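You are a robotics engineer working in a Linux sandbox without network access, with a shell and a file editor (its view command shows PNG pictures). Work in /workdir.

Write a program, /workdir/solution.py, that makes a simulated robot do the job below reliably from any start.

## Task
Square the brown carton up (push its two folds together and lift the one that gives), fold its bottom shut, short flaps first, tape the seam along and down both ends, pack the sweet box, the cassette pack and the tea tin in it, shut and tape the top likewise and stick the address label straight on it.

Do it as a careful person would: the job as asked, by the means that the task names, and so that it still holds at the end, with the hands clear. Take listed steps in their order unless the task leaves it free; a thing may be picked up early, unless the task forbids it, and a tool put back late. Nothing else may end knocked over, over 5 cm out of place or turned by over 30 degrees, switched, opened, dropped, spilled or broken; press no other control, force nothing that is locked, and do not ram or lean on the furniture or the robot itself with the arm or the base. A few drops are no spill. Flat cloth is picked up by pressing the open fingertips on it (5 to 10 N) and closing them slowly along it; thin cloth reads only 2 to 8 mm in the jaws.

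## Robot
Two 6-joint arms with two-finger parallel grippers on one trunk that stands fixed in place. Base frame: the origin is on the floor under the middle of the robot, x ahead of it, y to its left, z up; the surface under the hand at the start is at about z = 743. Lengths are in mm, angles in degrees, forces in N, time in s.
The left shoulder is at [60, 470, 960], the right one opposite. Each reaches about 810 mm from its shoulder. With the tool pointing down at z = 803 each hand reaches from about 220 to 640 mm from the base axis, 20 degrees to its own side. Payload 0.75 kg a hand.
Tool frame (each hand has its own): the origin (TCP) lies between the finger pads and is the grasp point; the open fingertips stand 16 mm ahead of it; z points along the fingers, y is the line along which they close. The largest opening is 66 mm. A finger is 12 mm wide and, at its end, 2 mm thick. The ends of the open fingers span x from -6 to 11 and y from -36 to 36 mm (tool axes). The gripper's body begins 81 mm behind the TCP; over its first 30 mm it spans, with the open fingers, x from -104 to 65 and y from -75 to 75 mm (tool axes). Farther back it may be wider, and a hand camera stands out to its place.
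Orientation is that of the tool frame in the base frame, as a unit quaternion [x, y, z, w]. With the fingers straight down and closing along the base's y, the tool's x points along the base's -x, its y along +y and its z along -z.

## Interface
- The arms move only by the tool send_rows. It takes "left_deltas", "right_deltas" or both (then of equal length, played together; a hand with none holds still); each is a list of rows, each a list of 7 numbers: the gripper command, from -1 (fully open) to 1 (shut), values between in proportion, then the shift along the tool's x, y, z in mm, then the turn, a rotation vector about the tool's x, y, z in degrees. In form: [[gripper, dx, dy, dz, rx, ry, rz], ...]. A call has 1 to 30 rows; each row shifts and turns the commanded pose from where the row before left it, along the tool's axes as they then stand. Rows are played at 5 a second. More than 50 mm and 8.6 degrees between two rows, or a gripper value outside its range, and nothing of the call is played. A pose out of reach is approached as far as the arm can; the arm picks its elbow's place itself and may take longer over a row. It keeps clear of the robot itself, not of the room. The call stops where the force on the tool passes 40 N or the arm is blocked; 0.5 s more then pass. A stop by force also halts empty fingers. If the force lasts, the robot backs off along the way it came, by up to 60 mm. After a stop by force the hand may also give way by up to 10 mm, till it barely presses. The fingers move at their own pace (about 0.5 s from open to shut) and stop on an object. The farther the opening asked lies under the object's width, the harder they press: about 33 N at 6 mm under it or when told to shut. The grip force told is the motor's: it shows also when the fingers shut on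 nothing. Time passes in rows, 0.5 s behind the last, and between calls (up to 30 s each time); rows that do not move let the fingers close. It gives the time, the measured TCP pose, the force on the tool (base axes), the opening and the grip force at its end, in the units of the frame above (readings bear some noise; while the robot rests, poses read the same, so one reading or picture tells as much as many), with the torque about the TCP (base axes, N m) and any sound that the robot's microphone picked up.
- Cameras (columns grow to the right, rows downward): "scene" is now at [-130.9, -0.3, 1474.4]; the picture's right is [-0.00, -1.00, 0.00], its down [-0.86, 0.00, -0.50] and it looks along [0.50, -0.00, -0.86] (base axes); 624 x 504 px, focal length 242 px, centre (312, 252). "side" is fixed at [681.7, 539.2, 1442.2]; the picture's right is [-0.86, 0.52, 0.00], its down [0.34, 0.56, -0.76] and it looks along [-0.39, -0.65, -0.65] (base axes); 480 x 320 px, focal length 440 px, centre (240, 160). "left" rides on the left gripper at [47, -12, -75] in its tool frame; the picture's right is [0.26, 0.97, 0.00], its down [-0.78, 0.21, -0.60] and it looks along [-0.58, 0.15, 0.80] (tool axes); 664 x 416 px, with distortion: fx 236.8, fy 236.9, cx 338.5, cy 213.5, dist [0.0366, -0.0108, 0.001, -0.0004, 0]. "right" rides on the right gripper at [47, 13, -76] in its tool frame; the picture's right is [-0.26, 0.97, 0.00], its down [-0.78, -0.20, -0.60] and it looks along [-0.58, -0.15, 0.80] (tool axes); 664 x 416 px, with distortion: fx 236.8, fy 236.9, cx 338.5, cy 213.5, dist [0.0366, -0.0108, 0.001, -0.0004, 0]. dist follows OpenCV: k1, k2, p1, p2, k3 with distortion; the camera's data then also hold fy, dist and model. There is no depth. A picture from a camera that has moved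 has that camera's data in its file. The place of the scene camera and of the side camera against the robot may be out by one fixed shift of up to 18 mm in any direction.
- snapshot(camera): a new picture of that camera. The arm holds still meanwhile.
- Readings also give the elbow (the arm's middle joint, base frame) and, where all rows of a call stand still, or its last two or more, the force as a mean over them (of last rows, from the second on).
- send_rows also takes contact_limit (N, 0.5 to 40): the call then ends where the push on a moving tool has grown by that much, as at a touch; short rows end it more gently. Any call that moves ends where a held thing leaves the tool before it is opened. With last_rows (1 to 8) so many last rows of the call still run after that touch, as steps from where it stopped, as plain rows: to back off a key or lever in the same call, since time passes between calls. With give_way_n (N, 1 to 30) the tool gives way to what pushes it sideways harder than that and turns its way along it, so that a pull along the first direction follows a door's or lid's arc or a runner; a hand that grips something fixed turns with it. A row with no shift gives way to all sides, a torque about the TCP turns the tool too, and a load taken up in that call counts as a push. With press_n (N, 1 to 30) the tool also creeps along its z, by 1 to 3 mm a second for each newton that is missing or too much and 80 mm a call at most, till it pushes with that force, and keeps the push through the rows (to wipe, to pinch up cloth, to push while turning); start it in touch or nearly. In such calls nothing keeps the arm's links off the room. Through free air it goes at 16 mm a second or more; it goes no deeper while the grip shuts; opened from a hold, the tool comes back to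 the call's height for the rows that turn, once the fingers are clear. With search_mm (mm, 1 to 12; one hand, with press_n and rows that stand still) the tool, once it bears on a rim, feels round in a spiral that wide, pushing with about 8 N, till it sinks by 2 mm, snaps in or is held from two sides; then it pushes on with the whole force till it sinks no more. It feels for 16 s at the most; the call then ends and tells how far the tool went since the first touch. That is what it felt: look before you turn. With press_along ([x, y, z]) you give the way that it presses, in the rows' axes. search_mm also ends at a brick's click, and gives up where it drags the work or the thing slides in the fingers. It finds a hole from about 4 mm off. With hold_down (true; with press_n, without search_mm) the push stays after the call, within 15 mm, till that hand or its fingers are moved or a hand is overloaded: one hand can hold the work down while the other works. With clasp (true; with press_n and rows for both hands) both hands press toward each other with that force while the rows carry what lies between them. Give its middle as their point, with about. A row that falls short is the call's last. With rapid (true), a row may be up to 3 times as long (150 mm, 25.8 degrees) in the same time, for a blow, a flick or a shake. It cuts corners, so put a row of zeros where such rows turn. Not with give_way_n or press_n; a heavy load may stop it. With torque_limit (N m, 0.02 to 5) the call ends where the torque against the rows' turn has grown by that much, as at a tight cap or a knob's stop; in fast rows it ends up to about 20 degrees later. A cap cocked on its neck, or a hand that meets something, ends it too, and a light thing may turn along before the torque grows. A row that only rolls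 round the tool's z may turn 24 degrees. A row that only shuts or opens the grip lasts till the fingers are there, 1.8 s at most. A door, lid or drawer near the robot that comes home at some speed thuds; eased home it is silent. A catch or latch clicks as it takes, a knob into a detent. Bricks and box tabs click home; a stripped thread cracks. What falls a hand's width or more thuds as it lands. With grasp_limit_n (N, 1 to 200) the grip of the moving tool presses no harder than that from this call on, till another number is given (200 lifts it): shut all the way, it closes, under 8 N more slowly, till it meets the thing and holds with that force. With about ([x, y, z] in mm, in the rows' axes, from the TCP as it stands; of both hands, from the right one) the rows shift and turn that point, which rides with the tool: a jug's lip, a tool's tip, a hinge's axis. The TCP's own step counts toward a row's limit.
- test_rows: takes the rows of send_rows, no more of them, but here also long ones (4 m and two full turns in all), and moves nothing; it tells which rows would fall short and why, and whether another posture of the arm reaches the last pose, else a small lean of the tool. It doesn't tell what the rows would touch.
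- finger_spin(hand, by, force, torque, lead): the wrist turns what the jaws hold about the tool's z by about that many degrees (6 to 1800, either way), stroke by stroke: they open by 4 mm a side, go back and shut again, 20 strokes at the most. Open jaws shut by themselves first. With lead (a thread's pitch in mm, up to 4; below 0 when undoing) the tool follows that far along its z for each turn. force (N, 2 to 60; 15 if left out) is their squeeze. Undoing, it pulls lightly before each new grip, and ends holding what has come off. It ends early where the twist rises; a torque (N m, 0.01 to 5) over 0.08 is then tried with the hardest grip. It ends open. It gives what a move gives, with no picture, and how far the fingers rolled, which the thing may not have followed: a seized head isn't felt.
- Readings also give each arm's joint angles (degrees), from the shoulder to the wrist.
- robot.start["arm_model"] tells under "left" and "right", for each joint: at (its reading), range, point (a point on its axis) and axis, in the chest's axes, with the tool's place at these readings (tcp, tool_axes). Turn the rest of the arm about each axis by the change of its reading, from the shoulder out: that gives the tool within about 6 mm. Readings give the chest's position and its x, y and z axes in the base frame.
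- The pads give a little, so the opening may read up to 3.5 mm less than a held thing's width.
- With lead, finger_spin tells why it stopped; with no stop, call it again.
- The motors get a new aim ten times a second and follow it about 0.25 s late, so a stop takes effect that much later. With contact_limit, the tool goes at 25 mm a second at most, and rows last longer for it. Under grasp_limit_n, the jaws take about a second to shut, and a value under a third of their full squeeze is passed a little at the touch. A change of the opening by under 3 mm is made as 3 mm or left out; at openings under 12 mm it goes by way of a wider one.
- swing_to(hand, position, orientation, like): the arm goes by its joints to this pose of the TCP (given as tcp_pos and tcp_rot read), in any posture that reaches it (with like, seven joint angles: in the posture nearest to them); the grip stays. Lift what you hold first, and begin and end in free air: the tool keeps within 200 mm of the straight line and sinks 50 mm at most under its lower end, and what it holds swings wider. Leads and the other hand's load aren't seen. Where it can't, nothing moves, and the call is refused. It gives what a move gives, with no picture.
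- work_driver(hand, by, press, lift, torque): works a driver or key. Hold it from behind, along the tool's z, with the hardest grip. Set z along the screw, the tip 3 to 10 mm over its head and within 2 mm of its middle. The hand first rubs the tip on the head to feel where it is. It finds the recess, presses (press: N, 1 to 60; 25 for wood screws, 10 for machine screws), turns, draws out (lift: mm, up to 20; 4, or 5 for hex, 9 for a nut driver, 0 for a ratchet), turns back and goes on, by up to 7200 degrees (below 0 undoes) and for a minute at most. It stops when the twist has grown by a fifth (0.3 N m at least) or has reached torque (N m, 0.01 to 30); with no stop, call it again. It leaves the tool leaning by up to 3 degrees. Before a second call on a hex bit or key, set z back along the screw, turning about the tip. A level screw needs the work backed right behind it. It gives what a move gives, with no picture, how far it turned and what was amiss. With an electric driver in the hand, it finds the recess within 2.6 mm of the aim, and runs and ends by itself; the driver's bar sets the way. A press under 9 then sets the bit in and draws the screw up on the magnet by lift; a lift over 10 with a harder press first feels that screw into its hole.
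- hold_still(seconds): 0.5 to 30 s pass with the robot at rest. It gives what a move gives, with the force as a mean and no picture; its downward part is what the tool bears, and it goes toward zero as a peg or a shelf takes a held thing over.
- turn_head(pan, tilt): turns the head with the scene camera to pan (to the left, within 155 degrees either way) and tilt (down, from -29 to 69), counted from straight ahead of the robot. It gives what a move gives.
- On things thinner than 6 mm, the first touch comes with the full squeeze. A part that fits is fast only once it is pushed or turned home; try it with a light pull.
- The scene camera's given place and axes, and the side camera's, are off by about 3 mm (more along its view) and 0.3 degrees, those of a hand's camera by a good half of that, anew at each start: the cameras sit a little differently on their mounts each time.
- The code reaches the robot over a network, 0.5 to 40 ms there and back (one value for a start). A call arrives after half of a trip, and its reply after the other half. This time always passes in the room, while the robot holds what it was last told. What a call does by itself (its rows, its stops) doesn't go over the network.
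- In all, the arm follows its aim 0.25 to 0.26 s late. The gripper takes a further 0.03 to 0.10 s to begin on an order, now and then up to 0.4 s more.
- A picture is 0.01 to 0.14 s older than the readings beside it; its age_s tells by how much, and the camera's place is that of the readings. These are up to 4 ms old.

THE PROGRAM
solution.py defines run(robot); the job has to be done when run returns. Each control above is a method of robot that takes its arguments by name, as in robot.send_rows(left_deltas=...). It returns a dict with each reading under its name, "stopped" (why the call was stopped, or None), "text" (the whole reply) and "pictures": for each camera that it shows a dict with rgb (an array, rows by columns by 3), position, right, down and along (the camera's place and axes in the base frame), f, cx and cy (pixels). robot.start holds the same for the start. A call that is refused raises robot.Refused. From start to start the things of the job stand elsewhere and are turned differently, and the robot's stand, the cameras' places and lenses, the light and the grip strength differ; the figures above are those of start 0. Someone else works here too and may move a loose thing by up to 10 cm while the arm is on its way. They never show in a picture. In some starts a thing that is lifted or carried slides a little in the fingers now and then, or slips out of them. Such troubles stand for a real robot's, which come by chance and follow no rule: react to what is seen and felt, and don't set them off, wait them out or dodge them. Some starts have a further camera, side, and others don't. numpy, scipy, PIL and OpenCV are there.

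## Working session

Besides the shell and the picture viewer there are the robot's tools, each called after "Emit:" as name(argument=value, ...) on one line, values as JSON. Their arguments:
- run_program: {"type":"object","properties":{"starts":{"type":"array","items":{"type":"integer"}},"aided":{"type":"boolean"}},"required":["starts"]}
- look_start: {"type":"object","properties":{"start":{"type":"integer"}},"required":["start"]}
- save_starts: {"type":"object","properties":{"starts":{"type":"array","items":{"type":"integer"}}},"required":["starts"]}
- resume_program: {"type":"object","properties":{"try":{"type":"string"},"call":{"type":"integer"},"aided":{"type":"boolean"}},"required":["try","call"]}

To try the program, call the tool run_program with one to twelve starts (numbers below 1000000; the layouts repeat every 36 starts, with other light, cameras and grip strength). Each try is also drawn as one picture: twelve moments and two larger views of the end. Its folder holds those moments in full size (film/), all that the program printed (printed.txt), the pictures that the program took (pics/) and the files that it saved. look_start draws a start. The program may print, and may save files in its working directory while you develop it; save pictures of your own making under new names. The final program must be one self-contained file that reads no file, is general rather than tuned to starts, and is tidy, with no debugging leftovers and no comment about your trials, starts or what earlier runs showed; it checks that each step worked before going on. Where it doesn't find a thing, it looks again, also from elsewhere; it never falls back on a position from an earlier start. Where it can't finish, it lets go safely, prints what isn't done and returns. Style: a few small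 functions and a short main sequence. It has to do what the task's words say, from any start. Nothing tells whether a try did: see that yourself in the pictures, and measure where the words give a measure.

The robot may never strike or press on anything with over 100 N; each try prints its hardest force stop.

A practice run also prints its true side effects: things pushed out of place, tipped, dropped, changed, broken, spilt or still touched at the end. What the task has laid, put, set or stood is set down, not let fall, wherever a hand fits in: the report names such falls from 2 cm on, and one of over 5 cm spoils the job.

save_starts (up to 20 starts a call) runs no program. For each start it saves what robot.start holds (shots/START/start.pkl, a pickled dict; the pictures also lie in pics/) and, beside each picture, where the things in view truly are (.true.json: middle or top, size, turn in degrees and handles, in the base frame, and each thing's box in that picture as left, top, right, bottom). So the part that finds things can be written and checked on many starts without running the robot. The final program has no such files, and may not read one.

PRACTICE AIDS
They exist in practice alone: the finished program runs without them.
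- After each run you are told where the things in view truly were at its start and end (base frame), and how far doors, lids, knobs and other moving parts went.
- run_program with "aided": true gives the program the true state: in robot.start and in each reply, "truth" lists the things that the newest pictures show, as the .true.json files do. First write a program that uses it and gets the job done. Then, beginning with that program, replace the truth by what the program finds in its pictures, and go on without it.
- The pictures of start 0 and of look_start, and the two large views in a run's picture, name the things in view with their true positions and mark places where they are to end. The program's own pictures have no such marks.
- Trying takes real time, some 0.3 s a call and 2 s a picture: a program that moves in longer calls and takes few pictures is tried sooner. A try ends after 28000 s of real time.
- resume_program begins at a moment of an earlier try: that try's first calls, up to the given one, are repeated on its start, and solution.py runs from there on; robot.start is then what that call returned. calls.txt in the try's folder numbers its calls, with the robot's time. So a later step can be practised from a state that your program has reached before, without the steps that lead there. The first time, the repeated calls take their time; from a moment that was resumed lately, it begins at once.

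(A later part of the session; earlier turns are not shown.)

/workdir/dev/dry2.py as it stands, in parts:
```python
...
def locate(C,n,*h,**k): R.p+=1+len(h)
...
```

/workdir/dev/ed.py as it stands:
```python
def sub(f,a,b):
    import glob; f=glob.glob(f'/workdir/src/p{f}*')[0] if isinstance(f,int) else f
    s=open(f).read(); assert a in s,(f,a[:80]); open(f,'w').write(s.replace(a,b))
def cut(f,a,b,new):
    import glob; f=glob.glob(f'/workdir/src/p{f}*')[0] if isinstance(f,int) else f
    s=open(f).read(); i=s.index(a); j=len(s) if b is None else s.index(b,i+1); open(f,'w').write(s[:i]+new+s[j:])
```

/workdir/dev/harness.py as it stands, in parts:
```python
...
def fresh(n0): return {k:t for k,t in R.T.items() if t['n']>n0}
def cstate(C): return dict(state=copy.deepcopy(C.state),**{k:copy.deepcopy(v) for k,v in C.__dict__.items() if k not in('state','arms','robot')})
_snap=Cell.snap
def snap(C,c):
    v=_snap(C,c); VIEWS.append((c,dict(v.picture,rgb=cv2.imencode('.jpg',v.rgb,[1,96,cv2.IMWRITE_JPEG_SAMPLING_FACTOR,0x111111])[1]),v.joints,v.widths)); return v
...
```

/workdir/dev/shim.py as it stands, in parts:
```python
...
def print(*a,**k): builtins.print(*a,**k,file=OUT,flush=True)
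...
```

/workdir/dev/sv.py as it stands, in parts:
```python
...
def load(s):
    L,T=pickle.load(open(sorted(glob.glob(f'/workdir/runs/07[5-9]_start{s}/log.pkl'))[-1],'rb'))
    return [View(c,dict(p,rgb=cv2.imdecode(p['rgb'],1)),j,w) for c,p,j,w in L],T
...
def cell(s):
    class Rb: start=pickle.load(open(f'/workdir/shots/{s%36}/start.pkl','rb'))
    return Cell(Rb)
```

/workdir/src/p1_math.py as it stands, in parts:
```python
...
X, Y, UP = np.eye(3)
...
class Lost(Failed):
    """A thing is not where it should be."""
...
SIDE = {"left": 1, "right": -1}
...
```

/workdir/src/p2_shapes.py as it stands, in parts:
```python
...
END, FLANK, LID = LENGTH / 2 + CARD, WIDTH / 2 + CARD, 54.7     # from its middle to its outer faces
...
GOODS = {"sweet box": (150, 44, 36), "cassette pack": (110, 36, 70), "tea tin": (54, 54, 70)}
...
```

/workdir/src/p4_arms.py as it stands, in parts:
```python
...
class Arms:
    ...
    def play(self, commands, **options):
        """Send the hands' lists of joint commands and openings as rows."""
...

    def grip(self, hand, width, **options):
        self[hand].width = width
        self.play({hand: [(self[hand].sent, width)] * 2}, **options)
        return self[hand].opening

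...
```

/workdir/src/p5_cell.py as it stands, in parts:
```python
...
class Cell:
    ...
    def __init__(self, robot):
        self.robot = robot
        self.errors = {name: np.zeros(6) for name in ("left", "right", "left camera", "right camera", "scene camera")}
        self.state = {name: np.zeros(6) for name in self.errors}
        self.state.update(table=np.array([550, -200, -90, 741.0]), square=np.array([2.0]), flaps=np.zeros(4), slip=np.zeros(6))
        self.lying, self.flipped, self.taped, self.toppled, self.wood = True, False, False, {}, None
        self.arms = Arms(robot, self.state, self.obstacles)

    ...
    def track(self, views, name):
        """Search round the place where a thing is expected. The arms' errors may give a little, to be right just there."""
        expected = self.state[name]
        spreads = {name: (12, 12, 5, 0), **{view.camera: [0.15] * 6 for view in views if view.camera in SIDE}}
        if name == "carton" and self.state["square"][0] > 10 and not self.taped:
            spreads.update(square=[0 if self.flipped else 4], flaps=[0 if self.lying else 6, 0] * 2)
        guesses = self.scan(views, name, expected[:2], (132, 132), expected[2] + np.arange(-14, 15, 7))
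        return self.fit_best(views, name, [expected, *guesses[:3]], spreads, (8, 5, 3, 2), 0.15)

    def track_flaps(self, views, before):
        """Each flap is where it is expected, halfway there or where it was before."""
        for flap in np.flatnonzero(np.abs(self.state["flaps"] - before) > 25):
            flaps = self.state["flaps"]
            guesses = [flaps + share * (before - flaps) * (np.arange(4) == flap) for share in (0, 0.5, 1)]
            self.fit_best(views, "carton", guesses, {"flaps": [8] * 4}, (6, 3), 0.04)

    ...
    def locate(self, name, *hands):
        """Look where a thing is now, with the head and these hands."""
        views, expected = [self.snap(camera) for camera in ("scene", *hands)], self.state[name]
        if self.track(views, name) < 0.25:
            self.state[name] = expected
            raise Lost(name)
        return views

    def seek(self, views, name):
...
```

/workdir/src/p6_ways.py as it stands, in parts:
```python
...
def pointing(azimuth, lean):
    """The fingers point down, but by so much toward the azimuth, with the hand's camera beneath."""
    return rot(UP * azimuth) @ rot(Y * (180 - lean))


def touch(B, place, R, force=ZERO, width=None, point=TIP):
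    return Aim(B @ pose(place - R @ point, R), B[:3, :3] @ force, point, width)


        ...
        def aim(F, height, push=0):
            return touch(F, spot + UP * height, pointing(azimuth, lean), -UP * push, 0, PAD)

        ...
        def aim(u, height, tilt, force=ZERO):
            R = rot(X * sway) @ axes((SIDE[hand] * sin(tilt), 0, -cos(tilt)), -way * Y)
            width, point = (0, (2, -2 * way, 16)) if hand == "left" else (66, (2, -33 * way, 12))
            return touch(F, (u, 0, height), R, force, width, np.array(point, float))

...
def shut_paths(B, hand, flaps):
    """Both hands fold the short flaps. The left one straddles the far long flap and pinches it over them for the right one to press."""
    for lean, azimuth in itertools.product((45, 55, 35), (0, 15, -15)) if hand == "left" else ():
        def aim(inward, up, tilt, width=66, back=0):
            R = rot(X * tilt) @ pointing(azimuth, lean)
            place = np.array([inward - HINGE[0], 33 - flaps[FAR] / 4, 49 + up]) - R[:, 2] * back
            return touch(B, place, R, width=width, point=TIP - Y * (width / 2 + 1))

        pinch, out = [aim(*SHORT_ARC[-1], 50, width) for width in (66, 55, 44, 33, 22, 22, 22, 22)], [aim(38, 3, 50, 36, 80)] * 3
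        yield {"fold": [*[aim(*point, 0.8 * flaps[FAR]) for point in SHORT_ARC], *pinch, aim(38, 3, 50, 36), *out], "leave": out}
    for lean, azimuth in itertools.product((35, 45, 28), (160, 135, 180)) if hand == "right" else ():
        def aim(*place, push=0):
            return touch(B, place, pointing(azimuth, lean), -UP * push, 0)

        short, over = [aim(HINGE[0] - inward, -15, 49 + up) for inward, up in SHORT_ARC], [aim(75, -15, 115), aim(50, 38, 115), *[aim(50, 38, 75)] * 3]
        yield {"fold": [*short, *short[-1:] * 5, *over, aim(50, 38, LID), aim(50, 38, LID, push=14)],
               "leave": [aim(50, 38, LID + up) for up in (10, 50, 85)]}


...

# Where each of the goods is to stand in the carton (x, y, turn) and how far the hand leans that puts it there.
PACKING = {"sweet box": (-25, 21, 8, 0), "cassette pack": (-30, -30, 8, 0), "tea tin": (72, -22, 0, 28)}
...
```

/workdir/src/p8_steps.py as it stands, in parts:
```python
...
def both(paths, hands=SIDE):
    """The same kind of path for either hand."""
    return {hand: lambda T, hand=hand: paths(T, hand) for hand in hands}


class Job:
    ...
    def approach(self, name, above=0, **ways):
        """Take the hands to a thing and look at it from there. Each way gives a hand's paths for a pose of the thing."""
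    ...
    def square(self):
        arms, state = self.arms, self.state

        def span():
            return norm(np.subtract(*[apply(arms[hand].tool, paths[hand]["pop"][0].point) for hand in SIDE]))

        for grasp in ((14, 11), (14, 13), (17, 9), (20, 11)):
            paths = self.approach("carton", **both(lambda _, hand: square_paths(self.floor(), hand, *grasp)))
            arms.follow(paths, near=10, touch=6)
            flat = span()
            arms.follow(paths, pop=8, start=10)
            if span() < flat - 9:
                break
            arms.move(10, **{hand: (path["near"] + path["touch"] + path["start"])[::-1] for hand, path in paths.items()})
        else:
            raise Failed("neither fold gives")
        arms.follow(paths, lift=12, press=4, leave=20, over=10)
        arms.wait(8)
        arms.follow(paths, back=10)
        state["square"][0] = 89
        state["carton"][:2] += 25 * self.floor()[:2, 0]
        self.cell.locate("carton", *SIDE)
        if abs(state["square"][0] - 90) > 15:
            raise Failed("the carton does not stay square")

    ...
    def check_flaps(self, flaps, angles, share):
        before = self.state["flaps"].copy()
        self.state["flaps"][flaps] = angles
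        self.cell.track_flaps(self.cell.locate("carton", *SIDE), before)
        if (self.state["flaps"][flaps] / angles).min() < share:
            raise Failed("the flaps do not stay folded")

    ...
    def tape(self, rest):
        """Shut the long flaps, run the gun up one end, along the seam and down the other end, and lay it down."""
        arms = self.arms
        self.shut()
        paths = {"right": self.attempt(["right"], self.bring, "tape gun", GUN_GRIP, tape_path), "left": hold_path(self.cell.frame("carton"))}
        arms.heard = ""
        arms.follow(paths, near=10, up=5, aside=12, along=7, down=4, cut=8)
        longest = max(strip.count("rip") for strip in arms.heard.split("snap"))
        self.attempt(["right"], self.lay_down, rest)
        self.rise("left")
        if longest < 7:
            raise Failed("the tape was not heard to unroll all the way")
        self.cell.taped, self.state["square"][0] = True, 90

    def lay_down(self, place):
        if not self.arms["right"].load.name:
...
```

```bash
cd /workdir && ./outs
```

```text
== 090_start0
0:survey@1  dz (-1.4)
 plan g7(367 -626 3) s5(330 -155 -90) t6(385 -185 -40)
1:shelve@53 [61 crack] 2:shelve@71 3:shelve@87 4:shove_gun@102 5:drag@116 6:square@142 7:roll@171 8:bend@187    !! 196 stopped in row 21 (right hand): the held thing left the tool; the commanded pose is n [1.7, -5.4, 1.5] [0.4, 3.1, 0.1]
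9:slide@202 10:tape@217 [252 rip, rip, rip] [253 rip, rip] [255 rip, rip, rip] [257 rip] [258 snap] 11:slide@270 12:roll@284 13:slide@304 14:bend@321 15:pack@333 16:pack@351 17:pack@369 FAILED the tea tin is not where it was seen pack bring pick
18:bend@404   o59 carto (90) (-61 76 9 69) (363 -166 -14) err (0) (7 12 27 19) (15 -23 -29 0) the carton is not where it should be
FAILED the carton is not where it should be bend check_flaps locate
  o60 sought carto (361 -168 -16 0) False [383.0, -93.0, 798.0] -14.0 90
FAILED the left hand does not get at the carton bend fold approach
FAILED the left hand does not get at the carton bend fold approach
FAILED the left hand does not get at the carton bend fold approach
Not done: shutting its top, and all that follows it (the left hand does not get at the carton).
cpu 181 t 921.2
== 090_start7
0:survey@1  dz (-0.2)
 plan g10(466 -488 6) s6(380 -130 -90) t7(410 -110 -40)
1:shelve@53 2:shelve@69 FAILED the tea tin is not where it was seen shelve pick approach
3:shelve@105   o13 held sweet slid (-5 0 7) err (-15 0 5) 4:shove_gun@120 5:drag@134 6:square@145 7:roll@165 8:bend@182 9:slide@197 10:tape@210 [246 rip, rip, rip] [247 rip, rip] [249 rip, rip, rip, rip] [251 rip] [254 snap] 11:slide@267 12:roll@281 13:slide@300 14:bend@317 15:pack@328 16:pack@346 17:pack@364 18:bend@382 19:tape@400 [441 rip, snap, rip, rip] [442 rip, rip] [444 rip, rip, rip, rip]
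== 090_start8
0:survey@1  dz (0.8) tape(4 1 0)
 plan g5(425 -633 -17) s6(380 -105 -98) t4(410 -135 -50)
1:shelve@53 FAILED the cassette pack is not where it should be shelve pick rise
  o3 sought casse (445 252 9 0) False [446.0, 251.0, 766.0] -172.0 0
2:shelve@86 3:shelve@105 4:shove_gun@121 5:drag@123 6:square@149 7:roll@168 8:bend@185 9:slide@200 10:tape@213 [249 rip, rip, rip] [250 rip, rip] [252 rip, rip, rip] [255 snap] 11:slide@267 12:roll@281 13:slide@301 14:bend@318 15:pack@330 16:pack@348 17:pack@366 18:bend@384 19:tape@401 [441 rip, snap, rip, rip] [442 rip, rip] [444 rip, rip, rip, rip] [446 rip, rip] [447 snap] 20:shove_gun@460 21:l
== 090_start11
0:survey@1  dz (2.2) tea (-4 1 0) tape(-1 5 0) cart(1 4 0)
 plan g11(489 -340 27) s6(355 -5 -90) t8(410 -110 -40)
1:shelve@53 2:shelve@69 3:shelve@94    !! 102 stopped in row 1 (left hand): the held thing left the tool; the commanded pose is now [-1.3, 1.1, -1.2] [-0.9, 0.1, -2.3]
FAILED the sweet box is not where it should be shelve put reach
  o11 sought sweet (433 232 42 0) False [435.0, 231.0, 761.0] -138.0 0
4:shove_gun@129 5:drag@131 6:square@142 7:roll@172 8:bend@189    !! 199 stopped in row 21 (right hand): the held thing left the tool; the commanded pose is n [0.4, -1.5, 2.6] [-1.3, -1.4, 0.7]
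9:slide@205 10:tape@220 [flaps (89 92 89 90) (89 90 89 73)]   o31 carto (90) (91 90 91 103) (414 -108 -43) err (0) (1 0 -1 -29) (-3 1 0 0) 
[255 rip, rip] [256 rip, rip] [258 rip, rip, rip, rip] [260 rip, rip] [261 snap]   o33 held tape  slid (-22 -1 15) err (3 -2 -4) 11:slide@275 12:roll@289 13:slide@310 14:bend@327 15:pack@339 16:pack@357 17:pack@375 18:bend@393   o56 carto (89) (-64 84 14 74) (387 -84 -10) err (1) (-1 4 25 14) (15 -32 -31 0) the carton is not where it should be
FAILED the carton is not where it should be bend check_flaps locate
  o57 sought carto (482 -96 -7 0) False [401.0, -8.0, 798.0] -10.0 90
FAILED the left hand does not get at the carton bend fold approach
FAILED the left hand does not get at the carton bend fold approach
FAILED the left hand does not get at the carton bend fold approach
Not done: shutting its top, and all that follows it (the left hand does not get at the carton).
cpu 188 t 918.9
== 090_start17
0:survey@1  dz (0.1)
 plan g11(621 -563 38) s5(405 -80 -82) t7(435 -85 -40)
1:shelve@53 2:shelve@69   o7 held tea t slid (3 0 14) err (0 -2 -5) 3:shelve@88   o10 held sweet slid (-6 1 11) err (-5 0 4) 4:shove_gun@104 5:drag@106 6:square@132 7:roll@151 8:bend@167    !! 175 stopped in row 21 (right hand): the held thing left the tool; the commanded pose is n [-1.7, 2.8, 3.0] [0.5, 0.3, 2.0]
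   !! 176 stopped in row 1 (left hand): the held thing left the tool; the commanded pose is now [1.3, -2.5, 1.0] [1.2, 1.5, 1.1]
9:slide@181 10:tape@196 [234 rip, rip] [235 rip, rip] [237 rip, rip, rip, rip] [239 rip] [240 snap] 11:slide@251 12:roll@265 13:slide@285 14:bend@302 15:pack@313 16:pack@331 17:pack@349 18:bend@367 19:tape@383 [423 rip, snap, rip, rip] [424 rip, rip] [426 rip, rip, rip, rip] [427 rip] [428 rip, rip] [429 snap, rip, snap]   o62 held tape  slid (1 14 7) err (1 -4 -1) 20:shove_gun@440 21:label@442 22
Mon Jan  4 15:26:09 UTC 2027
```

```bash
cd /workdir; sed -n 58,64p runs/090_start0/calls.txt | cut -c1-250; W=2000 ./outs 090 | grep -o "19:tape.*"; cat dev/ends.py; cat dev/obm.py; ls runs/090_start0 | head -30 | tr '\n' ' '; ls runs/090_start0/pics | wc -l; grep -h "grip_force" -r runs/090_start0/*.txt | head -3
```

```text
58 138.4 s snapshot
59 138.4 s snapshot
60 140.8 s send_rows
61 141.9 s send_rows
62 143.8 s send_rows
63 150.4 s send_rows
64 152.5 s send_rows
19:tape@400 [441 rip, snap, rip, rip] [442 rip, rip] [444 rip, rip, rip, rip] [446 rip] [447 snap] 20:shove_gun@462 21:label@475 22:park@496 cpu 176 t 1067.3
19:tape@401 [441 rip, snap, rip, rip] [442 rip, rip] [444 rip, rip, rip, rip] [446 rip, rip] [447 snap] 20:shove_gun@460 21:label@462 22:park@486 cpu 194 t 1062.6
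19:tape@383 [423 rip, snap, rip, rip] [424 rip, rip] [426 rip, rip, rip, rip] [427 rip] [428 rip, rip] [429 snap, rip, snap]   o62 held tape  slid (1 14 7) err (1 -4 -1) 20:shove_gun@440 21:label@442 22:park@464 cpu 172 t 1021.6
import cv2,glob,sys,numpy as np
ims=[]
for d in sorted(glob.glob(f'/workdir/runs/{sys.argv[1]}_*'),key=lambda d:int(d.split('start')[1])):
    if len(sys.argv)>2 and d.split('start')[1] not in sys.argv[2:]: continue
    n=lambda c:sorted(glob.glob(f'{d}/pics/*_{c}.png'),key=lambda p:int(p.split('/')[-1].split('_')[0]))
    im=cv2.resize(cv2.imread(n('scene')[-2])[165:315,210:410],None,fx=2,fy=2,interpolation=cv2.INTER_CUBIC)
    s=cv2.imread(n('side')[-1])[20:260,60:460] if n('side') else np.zeros((240,400,3),np.uint8)
    ims.append(cv2.putText(np.vstack([im,s]),d.split('start')[1],(5,20),0,.7,(0,255,255),2))
cv2.imwrite('/workdir/v/a.png',np.hstack(ims))
# obm.py cols scale run/obs:cams ... : pictures of observations from several runs
exec(open('/workdir/dev/sv.py').read())
ims=[]
for a in sys.argv[3:]:
    r,a=a.split('/'); n,*c=a.split(':'); d=glob.glob(f'/workdir/runs/{r.replace("_","_start")}')[0]; o=pickle.load(open(f'{d}/obs{int(n):03d}.pkl','rb'))
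    for cam,p,j,w in o['views']:
        if not c or cam[0] in c[0]:
            im=cv2.imdecode(p['rgb'],1)
            if cam=='scene': im=cv2.resize(im[110:318,150:482],None,fx=2,fy=2,interpolation=cv2.INTER_CUBIC)
            im=cv2.resize(im,None,fx=float(sys.argv[2]),fy=float(sys.argv[2]),interpolation=cv2.INTER_AREA); cv2.putText(im,r+'/'+n+cam,(2,12),0,.45,(0,255,255)); ims.append(im)
sheet(ims,int(sys.argv[1]))
calls.txt ck1.pkl ck10.pkl ck11.pkl ck12.pkl ck13.pkl ck14.pkl ck15.pkl ck16.pkl ck17.pkl ck18.pkl ck2.pkl ck3.pkl ck4.pkl ck5.pkl ck6.pkl ck7.pkl ck8.pkl ck9.pkl film film.png joints.pkl obs001.pkl obs002.pkl obs003.pkl obs004.pkl obs005.pkl obs006.pkl obs007.pkl obs008.pkl 346
```

```bash
cd /workdir && python3 dev/ends.py 090 7 8 17
```

```text
(no output)
```

View /workdir/v/a.png

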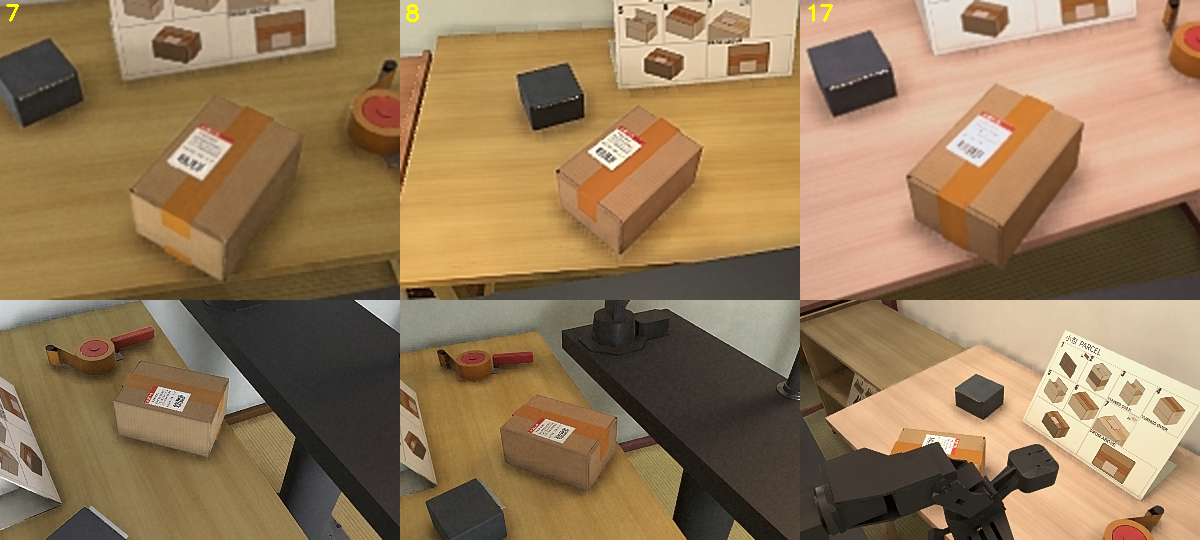

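```bash
cd /workdir && W=3000 ./outs 089 | grep -o "\[[0-9]* [rs][a-z, ]*\]\|1[09]:tape\|==.*" | tr '\n' ' '; echo; cat runs/090_start0/printed.txt | head -5; python3 - <<'E'
import pickle,glob
for d in ('090_start8',):
    for p in sorted(glob.glob(f'/workdir/runs/{d}/obs*.pkl')):
        o=pickle.load(open(p,'rb')); print(p[-7:-4],o['step'],o['kind'][0],o.get('name','')[:4],end=' | ')
E
```

```text
== 089_start2 10:tape [242 rip, rip] [243 rip, rip] [245 rip, rip, rip, rip] [247 rip, rip] [249 snap] 19:tape [486 rip, snap, rip, rip] [487 rip, rip] [489 rip, rip, rip, rip] [490 rip] [491 rip] [492 snap] == 089_start8 10:tape [263 rip, rip] [264 rip, rip] [266 rip, rip, rip, rip] [268 rip] [303 snap] == 089_start16 10:tape [242 rip, rip, rip] [243 rip, rip] [245 rip, rip, rip] [247 rip, rip] [248 snap] 19:tape [440 rip, snap, rip, rip] [441 rip, rip] [443 rip, rip, rip, rip] [445 rip, rip] [446 snap, rip, snap] == 089_start29 10:tape [259 rip, rip] [260 rip, rip] [262 rip, rip, rip, rip] [264 rip, rip] [265 snap] 19:tape [455 rip, snap, rip, rip] [456 rip, rip] [458 rip, rip, rip, rip] [460 rip, rip] [461 snap, rip, snap] 
001 0 s  | 002 1 l cass | 003 1 s cass | 004 1 l cass | 005 1 h cass | 006 1 l cass | 007 2 l tea  | 008 2 l tea  | 009 2 h tea  | 010 2 l tea  | 011 3 l swee | 012 3 h swee | 013 3 l swee | 014 4 l tape | 015 5 l cart | 016 5 l cart | 017 5 l cart | 018 5 l cart | 019 6 l cart | 020 6 l cart | 021 7 l cart | 022 7 l cart | 023 8 l cart | 024 8 l cart | 025 9 l cart | 026 9 l cart | 027 10 l cart | 028 10 l cart | 029 10 l cart | 030 10 l tape | 031 10 l cart | 032 10 h tape | 033 10 h tape | 034 10 l tape | 035 11 l cart | 036 11 l cart | 037 12 l cart | 038 12 l cart | 039 13 l cart | 040 13 l cart | 041 14 l cart | 042 14 l cart | 043 15 l swee | 044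 15 l cart | 045 15 h swee | 046 15 l swee | 047 16 l cass | 048 16 l cart | 049 16 h cass | 050 16 l cass | 051 17 l tea  | 052 17 l cart | 053 17 h tea  | 054 17 l tea  | 055 18 l cart | 056 18 l cart | 057 19 l cart | 058 19 l cart | 059 19 l cart | 060 19 l tape | 061 19 l cart | 062 19 h tape | 063 19 h tape | 064 19 l tape | 065 20 l tape | 066 21 l feed | 067 21 l cart | 
```

```bash
cd /workdir && python3 dev/obm.py 3 0.6 090_11/55 090_11/56 090_8/56; python3 - <<'E'
import pickle,glob,numpy as np
np.set_printoptions(precision=0,suppress=True)
for d in (0,7,8,11,17):
    for p in sorted(glob.glob(f'/workdir/runs/090_start{d}/obs*.pkl')):
        o=pickle.load(open(p,'rb'))
        if o['step']==18 and o['kind']=='locate': print(d,p[-7:-4],o['true']['carton'],o['true']['flaps'],o['after']['state']['carton']-o['true']['carton'],o['after']['state']['flaps'])
E
```

```text
0 058 [ 381. -193.  -43.    0.] [-61.   2. -57.   1.] [-3.  3. -0.  0.] [-61.  -2. -58.   4.]
0 059 [ 363. -166.  -14.    0.] [-61.  76.   9.  69.] [ 15. -23. -29.   0.] [-54.  88.  36.  88.]
7 056 [ 403. -124.  -43.    0.] [-59.   1. -56.   1.] [-2.  1. -0.  0.] [-60.   1. -56.   1.]
7 057 [ 400. -128.  -42.    0.] [-59.  87.  43.  86.] [-0. -1. -0.  0.] [-59.  88.  43.  88.]
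8 055 [ 403. -142.  -52.    0.] [-62.   1. -52.   1.] [ 0.  0. -1.  0.] [-62.   0. -52.   0.]
8 056 [ 391. -143.  -53.    0.] [-62.  88.  46.  86.] [ 3.  2. -0.  0.] [-63.  88.  45.  88.]
11 055 [ 405. -117.  -40.    0.] [-64.   2. -55.   1.] [-3.  2. -1.  0.] [-65.   0. -55.   3.]
11 056 [387. -84. -10.   0.] [-64.  84.  14.  74.] [ 15. -32. -31.   0.] [-65.  88.  39.  88.]
17 054 [ 428. -100.  -44.    0.] [-60.   1. -57.   1.] [-1. -2. -0.  0.] [-61.   0. -57.   1.]
17 055 [ 416. -112.  -44.    0.] [-60.  85.  43.  88.] [-2. -1. -0.  0.] [-62.  88.  40.  88.]
```

View /workdir/v/a.png

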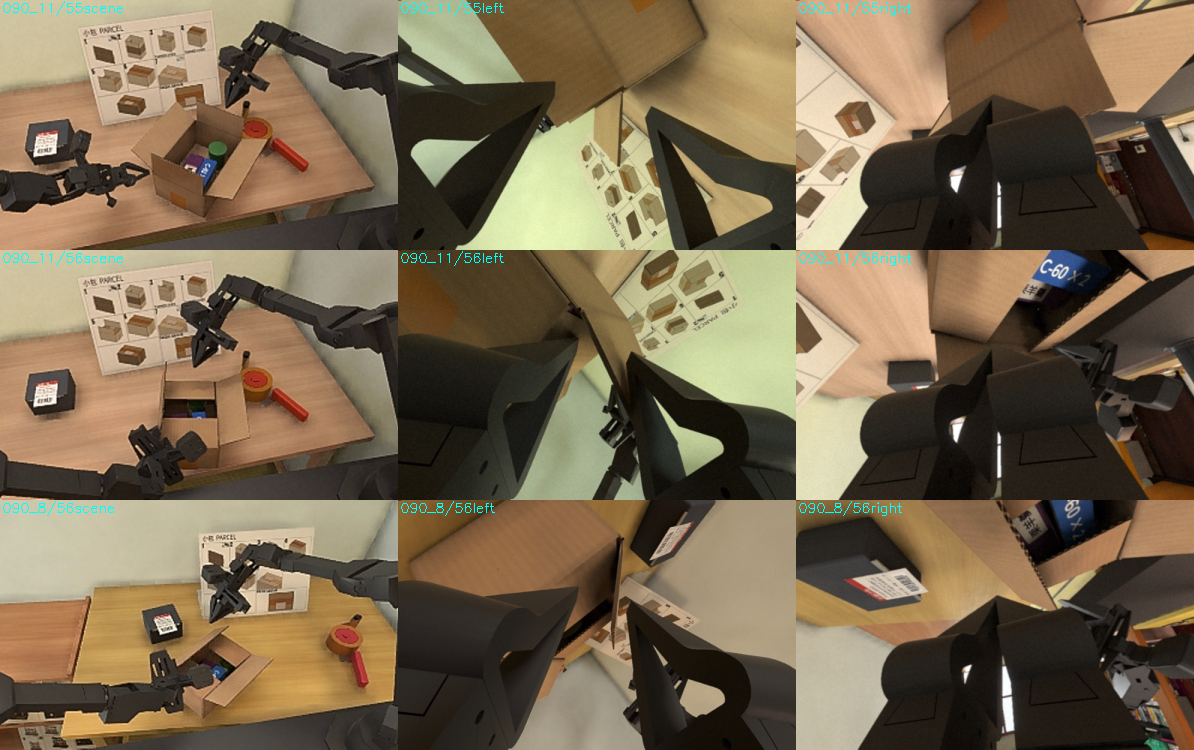

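```bash
cd /workdir && ./mk TRUTH=0 CK=runs/090_start11/ck18.pkl FILM=18 STOP=19 MAXF=0
```

```text
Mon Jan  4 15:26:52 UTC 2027
resume at call 393
```

Emit:
resume_program(try="090_start11", call=393, aided=true)

```text
start 11: the program ran to its end; ended at 870 s after 61 calls; force stops 0; side effects: carton front top is still touched; picture: runs/091_start11/film.png
truly, at the start (base frame, mm): brown carton middle [380.0, 9.0, 745.0], turned -91.0 degrees; sweet box middle [442.0, 231.0, 761.0], turned -141.0 degrees; brown carton inside top [333.0, 9.0, 821.0], turned -91.0 degrees; cassette pack middle [306.0, 297.0, 778.0], turned -71.0 degrees; tea tin middle [585.0, 190.0, 778.0], turned 13.0 degrees; address label middle [552.0, 307.0, 818.0], turned -89.0 degrees; brown carton front bottom flap middle [289.0, 10.0, 745.0], turned to 0.0 degrees (shut 90.0, open 0.0); label feeder middle [590.0, 308.0, 780.0], turned -89.0 degrees; brown carton left bottom flap middle [293.0, 45.0, 751.0], turned to 0.0 degrees (shut 90.0, open 0.0); brown carton back bottom flap middle [287.0, -140.0, 754.0], turned to 0.0 degrees (shut 90.0, open 0.0); brown carton left wall middle [381.0, 44.0, 751.0], turned to 2.0 degrees (shut 90.0, open 0.0); brown carton back wall middle [378.0, -141.0, 754.0], turned to 178.0 degrees (shut 90.0, open 0.0); brown carton left top flap middle [468.0, 43.0, 751.0], turned to 0.0 degrees (shut 90.0, open 0.0); brown carton front top flap middle [472.0, 8.0, 745.0], turned to 0.0 degrees (shut 90.0, open 0.0); brown carton back top flap middle [470.0, -142.0, 754.0], turned to 0.0 degrees (shut 90.0, open 0.0)
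truly, at the end (base frame, mm): brown carton middle [395.0, -9.0, 798.0], turned -10.0 degrees; sweet box middle [355.0, -60.0, 768.0], turned 178.0 degrees; cassette pack middle [345.0, -110.0, 785.0], turned 178.0 degrees; address label middle [552.0, 307.0, 818.0], turned -89.0 degrees; brown carton left top flap middle [309.0, -72.0, 854.0], turned to 79.5 degrees (shut 90.0, open 0.0); brown carton right top flap middle [455.0, -98.0, 854.0], turned to 79.9 degrees (shut 90.0, open 0.0); brown carton front top flap middle [394.0, -19.0, 888.0], turned to 15.6 degrees (shut 90.0, open 0.0); brown carton left wall middle [272.0, -66.0, 798.0], turned to 90.0 degrees (shut 90.0, open 0.0); brown carton left bottom flap middle [309.0, -72.0, 748.0], turned to 89.9 degrees (shut 90.0, open 0.0); brown carton back top flap middle [363.0, -194.0, 868.0], turned to -64.1 degrees (shut 90.0, open 0.0); brown carton right wall middle [492.0, -104.0, 798.0], turned to 90.0 degrees (shut 90.0, open 0.0); brown carton front bottom flap middle [389.0, -47.0, 745.0], turned to 90.2 degrees (shut 90.0, open 0.0); brown carton back wall middle [369.0, -161.0, 798.0], turned to 90.0 degrees (shut 90.0, open 0.0); brown carton back bottom flap middle [375.0, -123.0, 745.0], turned to 90.2 degrees (shut 90.0, open 0.0); brown carton right bottom flap middle [454.0, -98.0, 748.0], turned to 89.9 degrees (shut 90.0, open 0.0); red tape gun middle [492.0, -341.0, 772.0], turned 27.0 degrees
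truly, parts that move: brown carton front bottom flap turns from 90 (shut) to 0 (open) degrees: 0 at the start, -1.5 to 91.1 on the way, 90.2 at the end; brown carton left bottom flap turns from 90 (shut) to 0 (open) degrees: 0 at the start, 0 to 154.9 on the way, 89.9 at the end; brown carton back bottom flap turns from 90 (shut) to 0 (open) degrees: 0 at the start, -1.5 to 91.1 on the way, 90.2 at the end; brown carton left wall turns from 90 (shut) to 0 (open) degrees: 2 at the start, 2 to 135 on the way, 90 at the end; brown carton back wall turns from 90 (shut) to 0 (open) degrees: 178 at the start, 45 to 178 on the way, 90 at the end; brown carton left top flap turns from 90 (shut) to 0 (open) degrees: 0 at the start, 0 to 89.4 on the way, 79.5 at the end; brown carton front top flap turns from 90 (shut) to 0 (open) degrees: 0 at the start, -97.8 to 42.4 on the way, 15.6 at the end; brown carton back top flap turns from 90 (shut) to 0 (open) degrees: 0 at the start, -113.7 to 2.4 on the way, -64.1 at the end
```

```bash
cd /workdir && ./outs; ls runs/091*/pics | tr '\n' ' '; cat dev/mont.py
```

```text
== 091_start11
18:bend@394 (90) (-64 2 -55 1) (405 -117 -40 0) m fold 0 13 (-2 4 0)(0 1 -1) (9 3 0)(1 -1 -6) 89.9
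(90) (-64 4 -55 2) (405 -117 -40 0) m fold 1 15 (-4 4 2)(-1 2 -1) (9 2 0)(3 -4 -5) 89.9
(90) (-64 26 -55 28) (405 -117 -40 0) m fold 2 17 (-7 7 4)(-4 0 0) (10 -2 1)(7 -8 0) 89.9
(90) (-64 56 -55 54) (405 -117 -40 0) m fold 3 19 (-4 4 7)(-1 -1 6) (3 -4 7)(5 -6 3) 89.9
(90) (-64 95 -55 84) (405 -117 -40 0) m fold 4 21 (-2 1 6)(1 -2 8) (0 -2 6)(3 -2 5) 89.9
(90) (-64 96 10 87) (405 -117 -40 0) m fold 5 24 (-3 4 8)(-3 -2 6) (2 -2 5)(3 -1 4) 89.9
(90) (-64 96 18 87) (405 -117 -40 0) m fold 6 26 (-3 6 8)(0 1 6) (2 -2 6)(3 -1 3) 89.9
(90) (-64 96 26 86) (405 -117 -40 0) m fold 7 28 (-4 11 12)(2 3 6) (4 -2 6)(3 -1 3) 89.9
(90) (-64 96 32 86) (405 -117 -40 0) m fold 8 30 (-4 13 11)(4 4 6) (3 -2 4)(3 -1 3) 90.0
(90) (-64 96 40 86) (405 -117 -40 0) m fold 9 32 (-2 11 11)(6 5 7) (3 0 4)(3 -1 3) 90.0
(90) (-64 86 40 86) (405 -117 -40 0) m fold 10 34 (-1 10 10)(6 5 7) (-1 0 -4)(-1 -1 -7) 90.0
(90) (-64 86 39 87) (410 -114 -37 0) m fold 11 36 (0 7 11)(6 5 7) (-8 -8 3)(0 -5 -1) 90.0
(90) (-64 86 42 87) (420 -108 -31 0) m fold 12 38 (0 10 10)(6 5 7) (1 -2 4)(2 -3 2) 90.0
(90) (-64 85 31 86) (420 -110 -31 0) m fold 13 40 (2 -6 10)(5 1 1) (0 -1 1)(0 -1 -1) 90.0
(90) (-64 80 16 80) (382 -85 -10 0) m fold 14 42 (1 -6 -3)(2 5 -24) (0 0 2)(0 -1 -2) 90.0
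(90) (-64 82 16 80) (382 -85 -10 0) m fold 15 44 (3 -5 -3)(1 6 -24) (1 -2 7)(0 0 3) 90.0
(90) (-64 110 16 80) (382 -85 -10 0) m fold 16 46 (2 -5 -3)(1 6 -24) (-5 1 16)(-8 3 -12) 90.0
(90) (-64 81 16 80) (382 -85 -10 0) m leave 0 49 (2 -4 -3)(0 5 -24) (-2 -0 -1)(-5 2 -6) 90.0
(90) (-64 80 16 80) (382 -85 -10 0) m leave 1 51 (1 -4 -2)(0 5 -24) (-1 1 -2)(-3 1 -9) 90.0
(90) (-64 80 16 80) (382 -85 -10 0) m leave 2 53 (1 -4 -2)(0 5 -24) (-0 0 -3)(-3 1 -9) 90.0
  o2 carto (90) (-64 80 16 80) (382 -85 -10) err (0) (-5 8 23 8) (20 -31 -31 0) the carton is not where it should be
FAILED the carton is not where it should be bend check_flaps locate
KeyError('too many failures') [('run', 1866), ('run', 1698), ('attempt', 1658), ('let_go', 1811)]
cpu 5 t 869.7
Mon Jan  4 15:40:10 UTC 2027
441_right.json 441_right.png 442_side.json 442_side.png 450_scene.json 450_scene.png 451_left.json 451_left.png 452_right.json 452_right.png 454_side.json 454_side.png 456_side.json 456_side.png 458_side.json 458_side.png 460_side.json 460_side.png 462_side.json 462_side.png 465_side.json 465_side.png 467_side.json 467_side.png 469_side.json 469_side.png 471_side.json 471_side.png 473_side.json 473_side.png 475_side.json 475_side.png 477_side.json 477_side.png 479_side.json 479_side.png 481_side.json 481_side.png 483_side.json 483_side.png 485_side.json 485_side.png 487_side.json 487_side.png 490_side.json 490_side.png 492_side.json 492_side.png 494_side.json 494_side.png 495_scene.json 495_scene.png 496_left.json 496_left.png 497_right.json 497_right.png 498_scene.json 498_scene.png 499_scene.json 499_scene.png 500_side.json 500_side.png 502_scene.json 502_scene.png import sys,glob
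from PIL import Image, ImageDraw
# usage: mont.py out cols scale files...   (file may have :x0,y0,x1,y1 crop and @r to rotate 180)
out,cols,sc=sys.argv[1],int(sys.argv[2]),float(sys.argv[3]); ims=[]
for a in sys.argv[4:]:
    rot='@r' in a; a=a.replace('@r',''); f,_,c=a.partition(':')
    for g in sorted(glob.glob(f)):
        im=Image.open(g).convert('RGB')
        if c: im=im.crop(tuple(map(int,c.split(','))))
        if rot: im=im.rotate(180)
        im=im.resize((int(im.width*sc),int(im.height*sc)),Image.LANCZOS)
        ImageDraw.Draw(im).text((3,3),g.split('/')[-1][:-4],fill=(0,255,255)); ims.append(im)
w=max(i.width for i in ims);h=max(i.height for i in ims)
W=Image.new('RGB',(w*cols,h*((len(ims)+cols-1)//cols)))
for k,i in enumerate(ims): W.paste(i,(k%cols*w,k//cols*h))
W.save(out); print(W.size)
```

```bash
cd /workdir && P=runs/091_start11/pics; python3 dev/mont.py v/a.png 4 1.25 $(for n in 462 465 473 477 479 481 483 487; do echo $P/${n}_side.png:130,50,370,250; done)
```

```text
(1200, 500)
```

View /workdir/v/a.png

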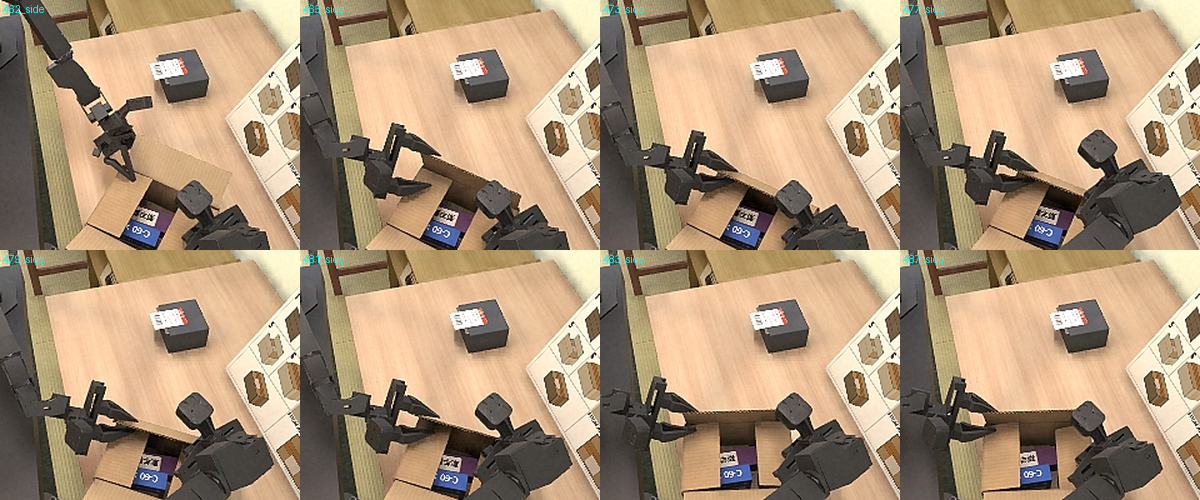

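```bash
cd /workdir && grep -c "aim(75, -15, 115)" src/p6_ways.py; grep -n "grasp_limit" src/*.py | cut -c1-170; grep -n "look_paths\|check_tape" src/*.py | head
```

```text
1
src/p8_steps.py:65:        self.arms.grip(hand, GOODS[name][1] - 15 if name in GOODS else 0, grasp_limit_n=200 if name in GOODS else 12)
src/p8_steps.py:69:            self.arms.grip(hand, 0, grasp_limit_n=200)
```

```bash
cd /workdir && python3 - <<'E'
import sys; sys.path.insert(0,'dev')
from ed import *
sub(6,"[aim(75, -15, 115), aim(50, 38, 115), *[aim(50, 38, 75)] * 3]","[aim(75, -20, 140), aim(50, 46, 140), *[aim(50, 40, 75)] * 3]")
sub(4,'''    def grip(self, hand, width, **options):
        self[hand].width = width
        self.play({hand: [(self[hand].sent, width)] * 2}, **options)''','''    def grip(self, hand, width, force=200):
        self[hand].width = width
        self.play({hand: [(self[hand].sent, width)] * 2}, grasp_limit_n=force)''')
sub(8,"self.arms.grip(hand, GOODS[name][1] - 15 if name in GOODS else 0, grasp_limit_n=200 if name in GOODS else 12)","self.arms.grip(hand, GOODS[name][1] - 15 if name in GOODS else 0, 12)")
sub(8,"self.arms.grip(hand, 0, grasp_limit_n=200)","self.arms.grip(hand, 0)")
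sub(5,'''        expected = self.state[name]
        spreads = {name: (12, 12, 5, 0),''','''        expected, turns = self.state[name], np.array([0] if name == "tea tin" else [-14, -7, 0, 7, 14])
        spreads = {name: (12, 12, 5 * turns.any(), 0),''')
sub(5,"expected[2] + np.arange(-14, 15, 7))","expected[2] + turns)")
sub(5,'''        views, expected = [self.snap(camera) for camera in ("scene", *hands)], self.state[name]
        if self.track(views, name) < 0.25:
            self.state[name] = expected
            raise Lost(name)
        return views
''','''        self.views, expected = [self.snap(camera) for camera in ("scene", *hands)], self.state[name]
        if self.track(self.views, name) < 0.25:
            self.state[name] = expected
            raise Lost(name)
''')
sub(5,"self.toppled, self.wood = True, False, False, {}, None","self.toppled, self.wood, self.views = True, False, False, {}, None, []")
sub(8,'''        self.cell.track_flaps(self.cell.locate("carton", *SIDE), before)
''','''        self.cell.locate("carton", *SIDE)
        self.cell.track_flaps(self.cell.views, before)
''')
sub(6,'''# Where each of the goods is to stand''','''def look_paths(B, hand):
    """Look at an end wall."""
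    for lean, turned in itertools.product((15, 30, 0), (0, -25, 25, -45, 45)):
        R = pointing(90 - 90 * SIDE[hand] + turned, lean)
        yield {"at": [touch(B, (-SIDE[hand] * END, 0, LID + 10) + 75 * np.cross(UP, R[:, 1]), R, width=66)]}


# Where each of the goods is to stand''')
sub(8,'''        self.cell.taped, self.state["square"][0] = True, 90
''','''        self.cell.taped, self.state["square"][0] = True, 90
        self.approach("carton", **both(look_paths))
''')
sub('dev/harness.py',"if k not in('state','arms','robot')","if k not in('state','arms','robot','views')")
E
timeout 200 env OMP_NUM_THREADS=1 python3 dev/dry2.py 0 5 8 17 | cut -c1-200; ./mk TRUTH=0 MAXF=5 MARK=10,19
```

```text
0 ok (5 6 6) 14
5 ok (11 6 5) 8
8 ok (6 6 4) label/l:-4 13
17 ok (11 6 7) 12
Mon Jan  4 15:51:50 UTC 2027
```

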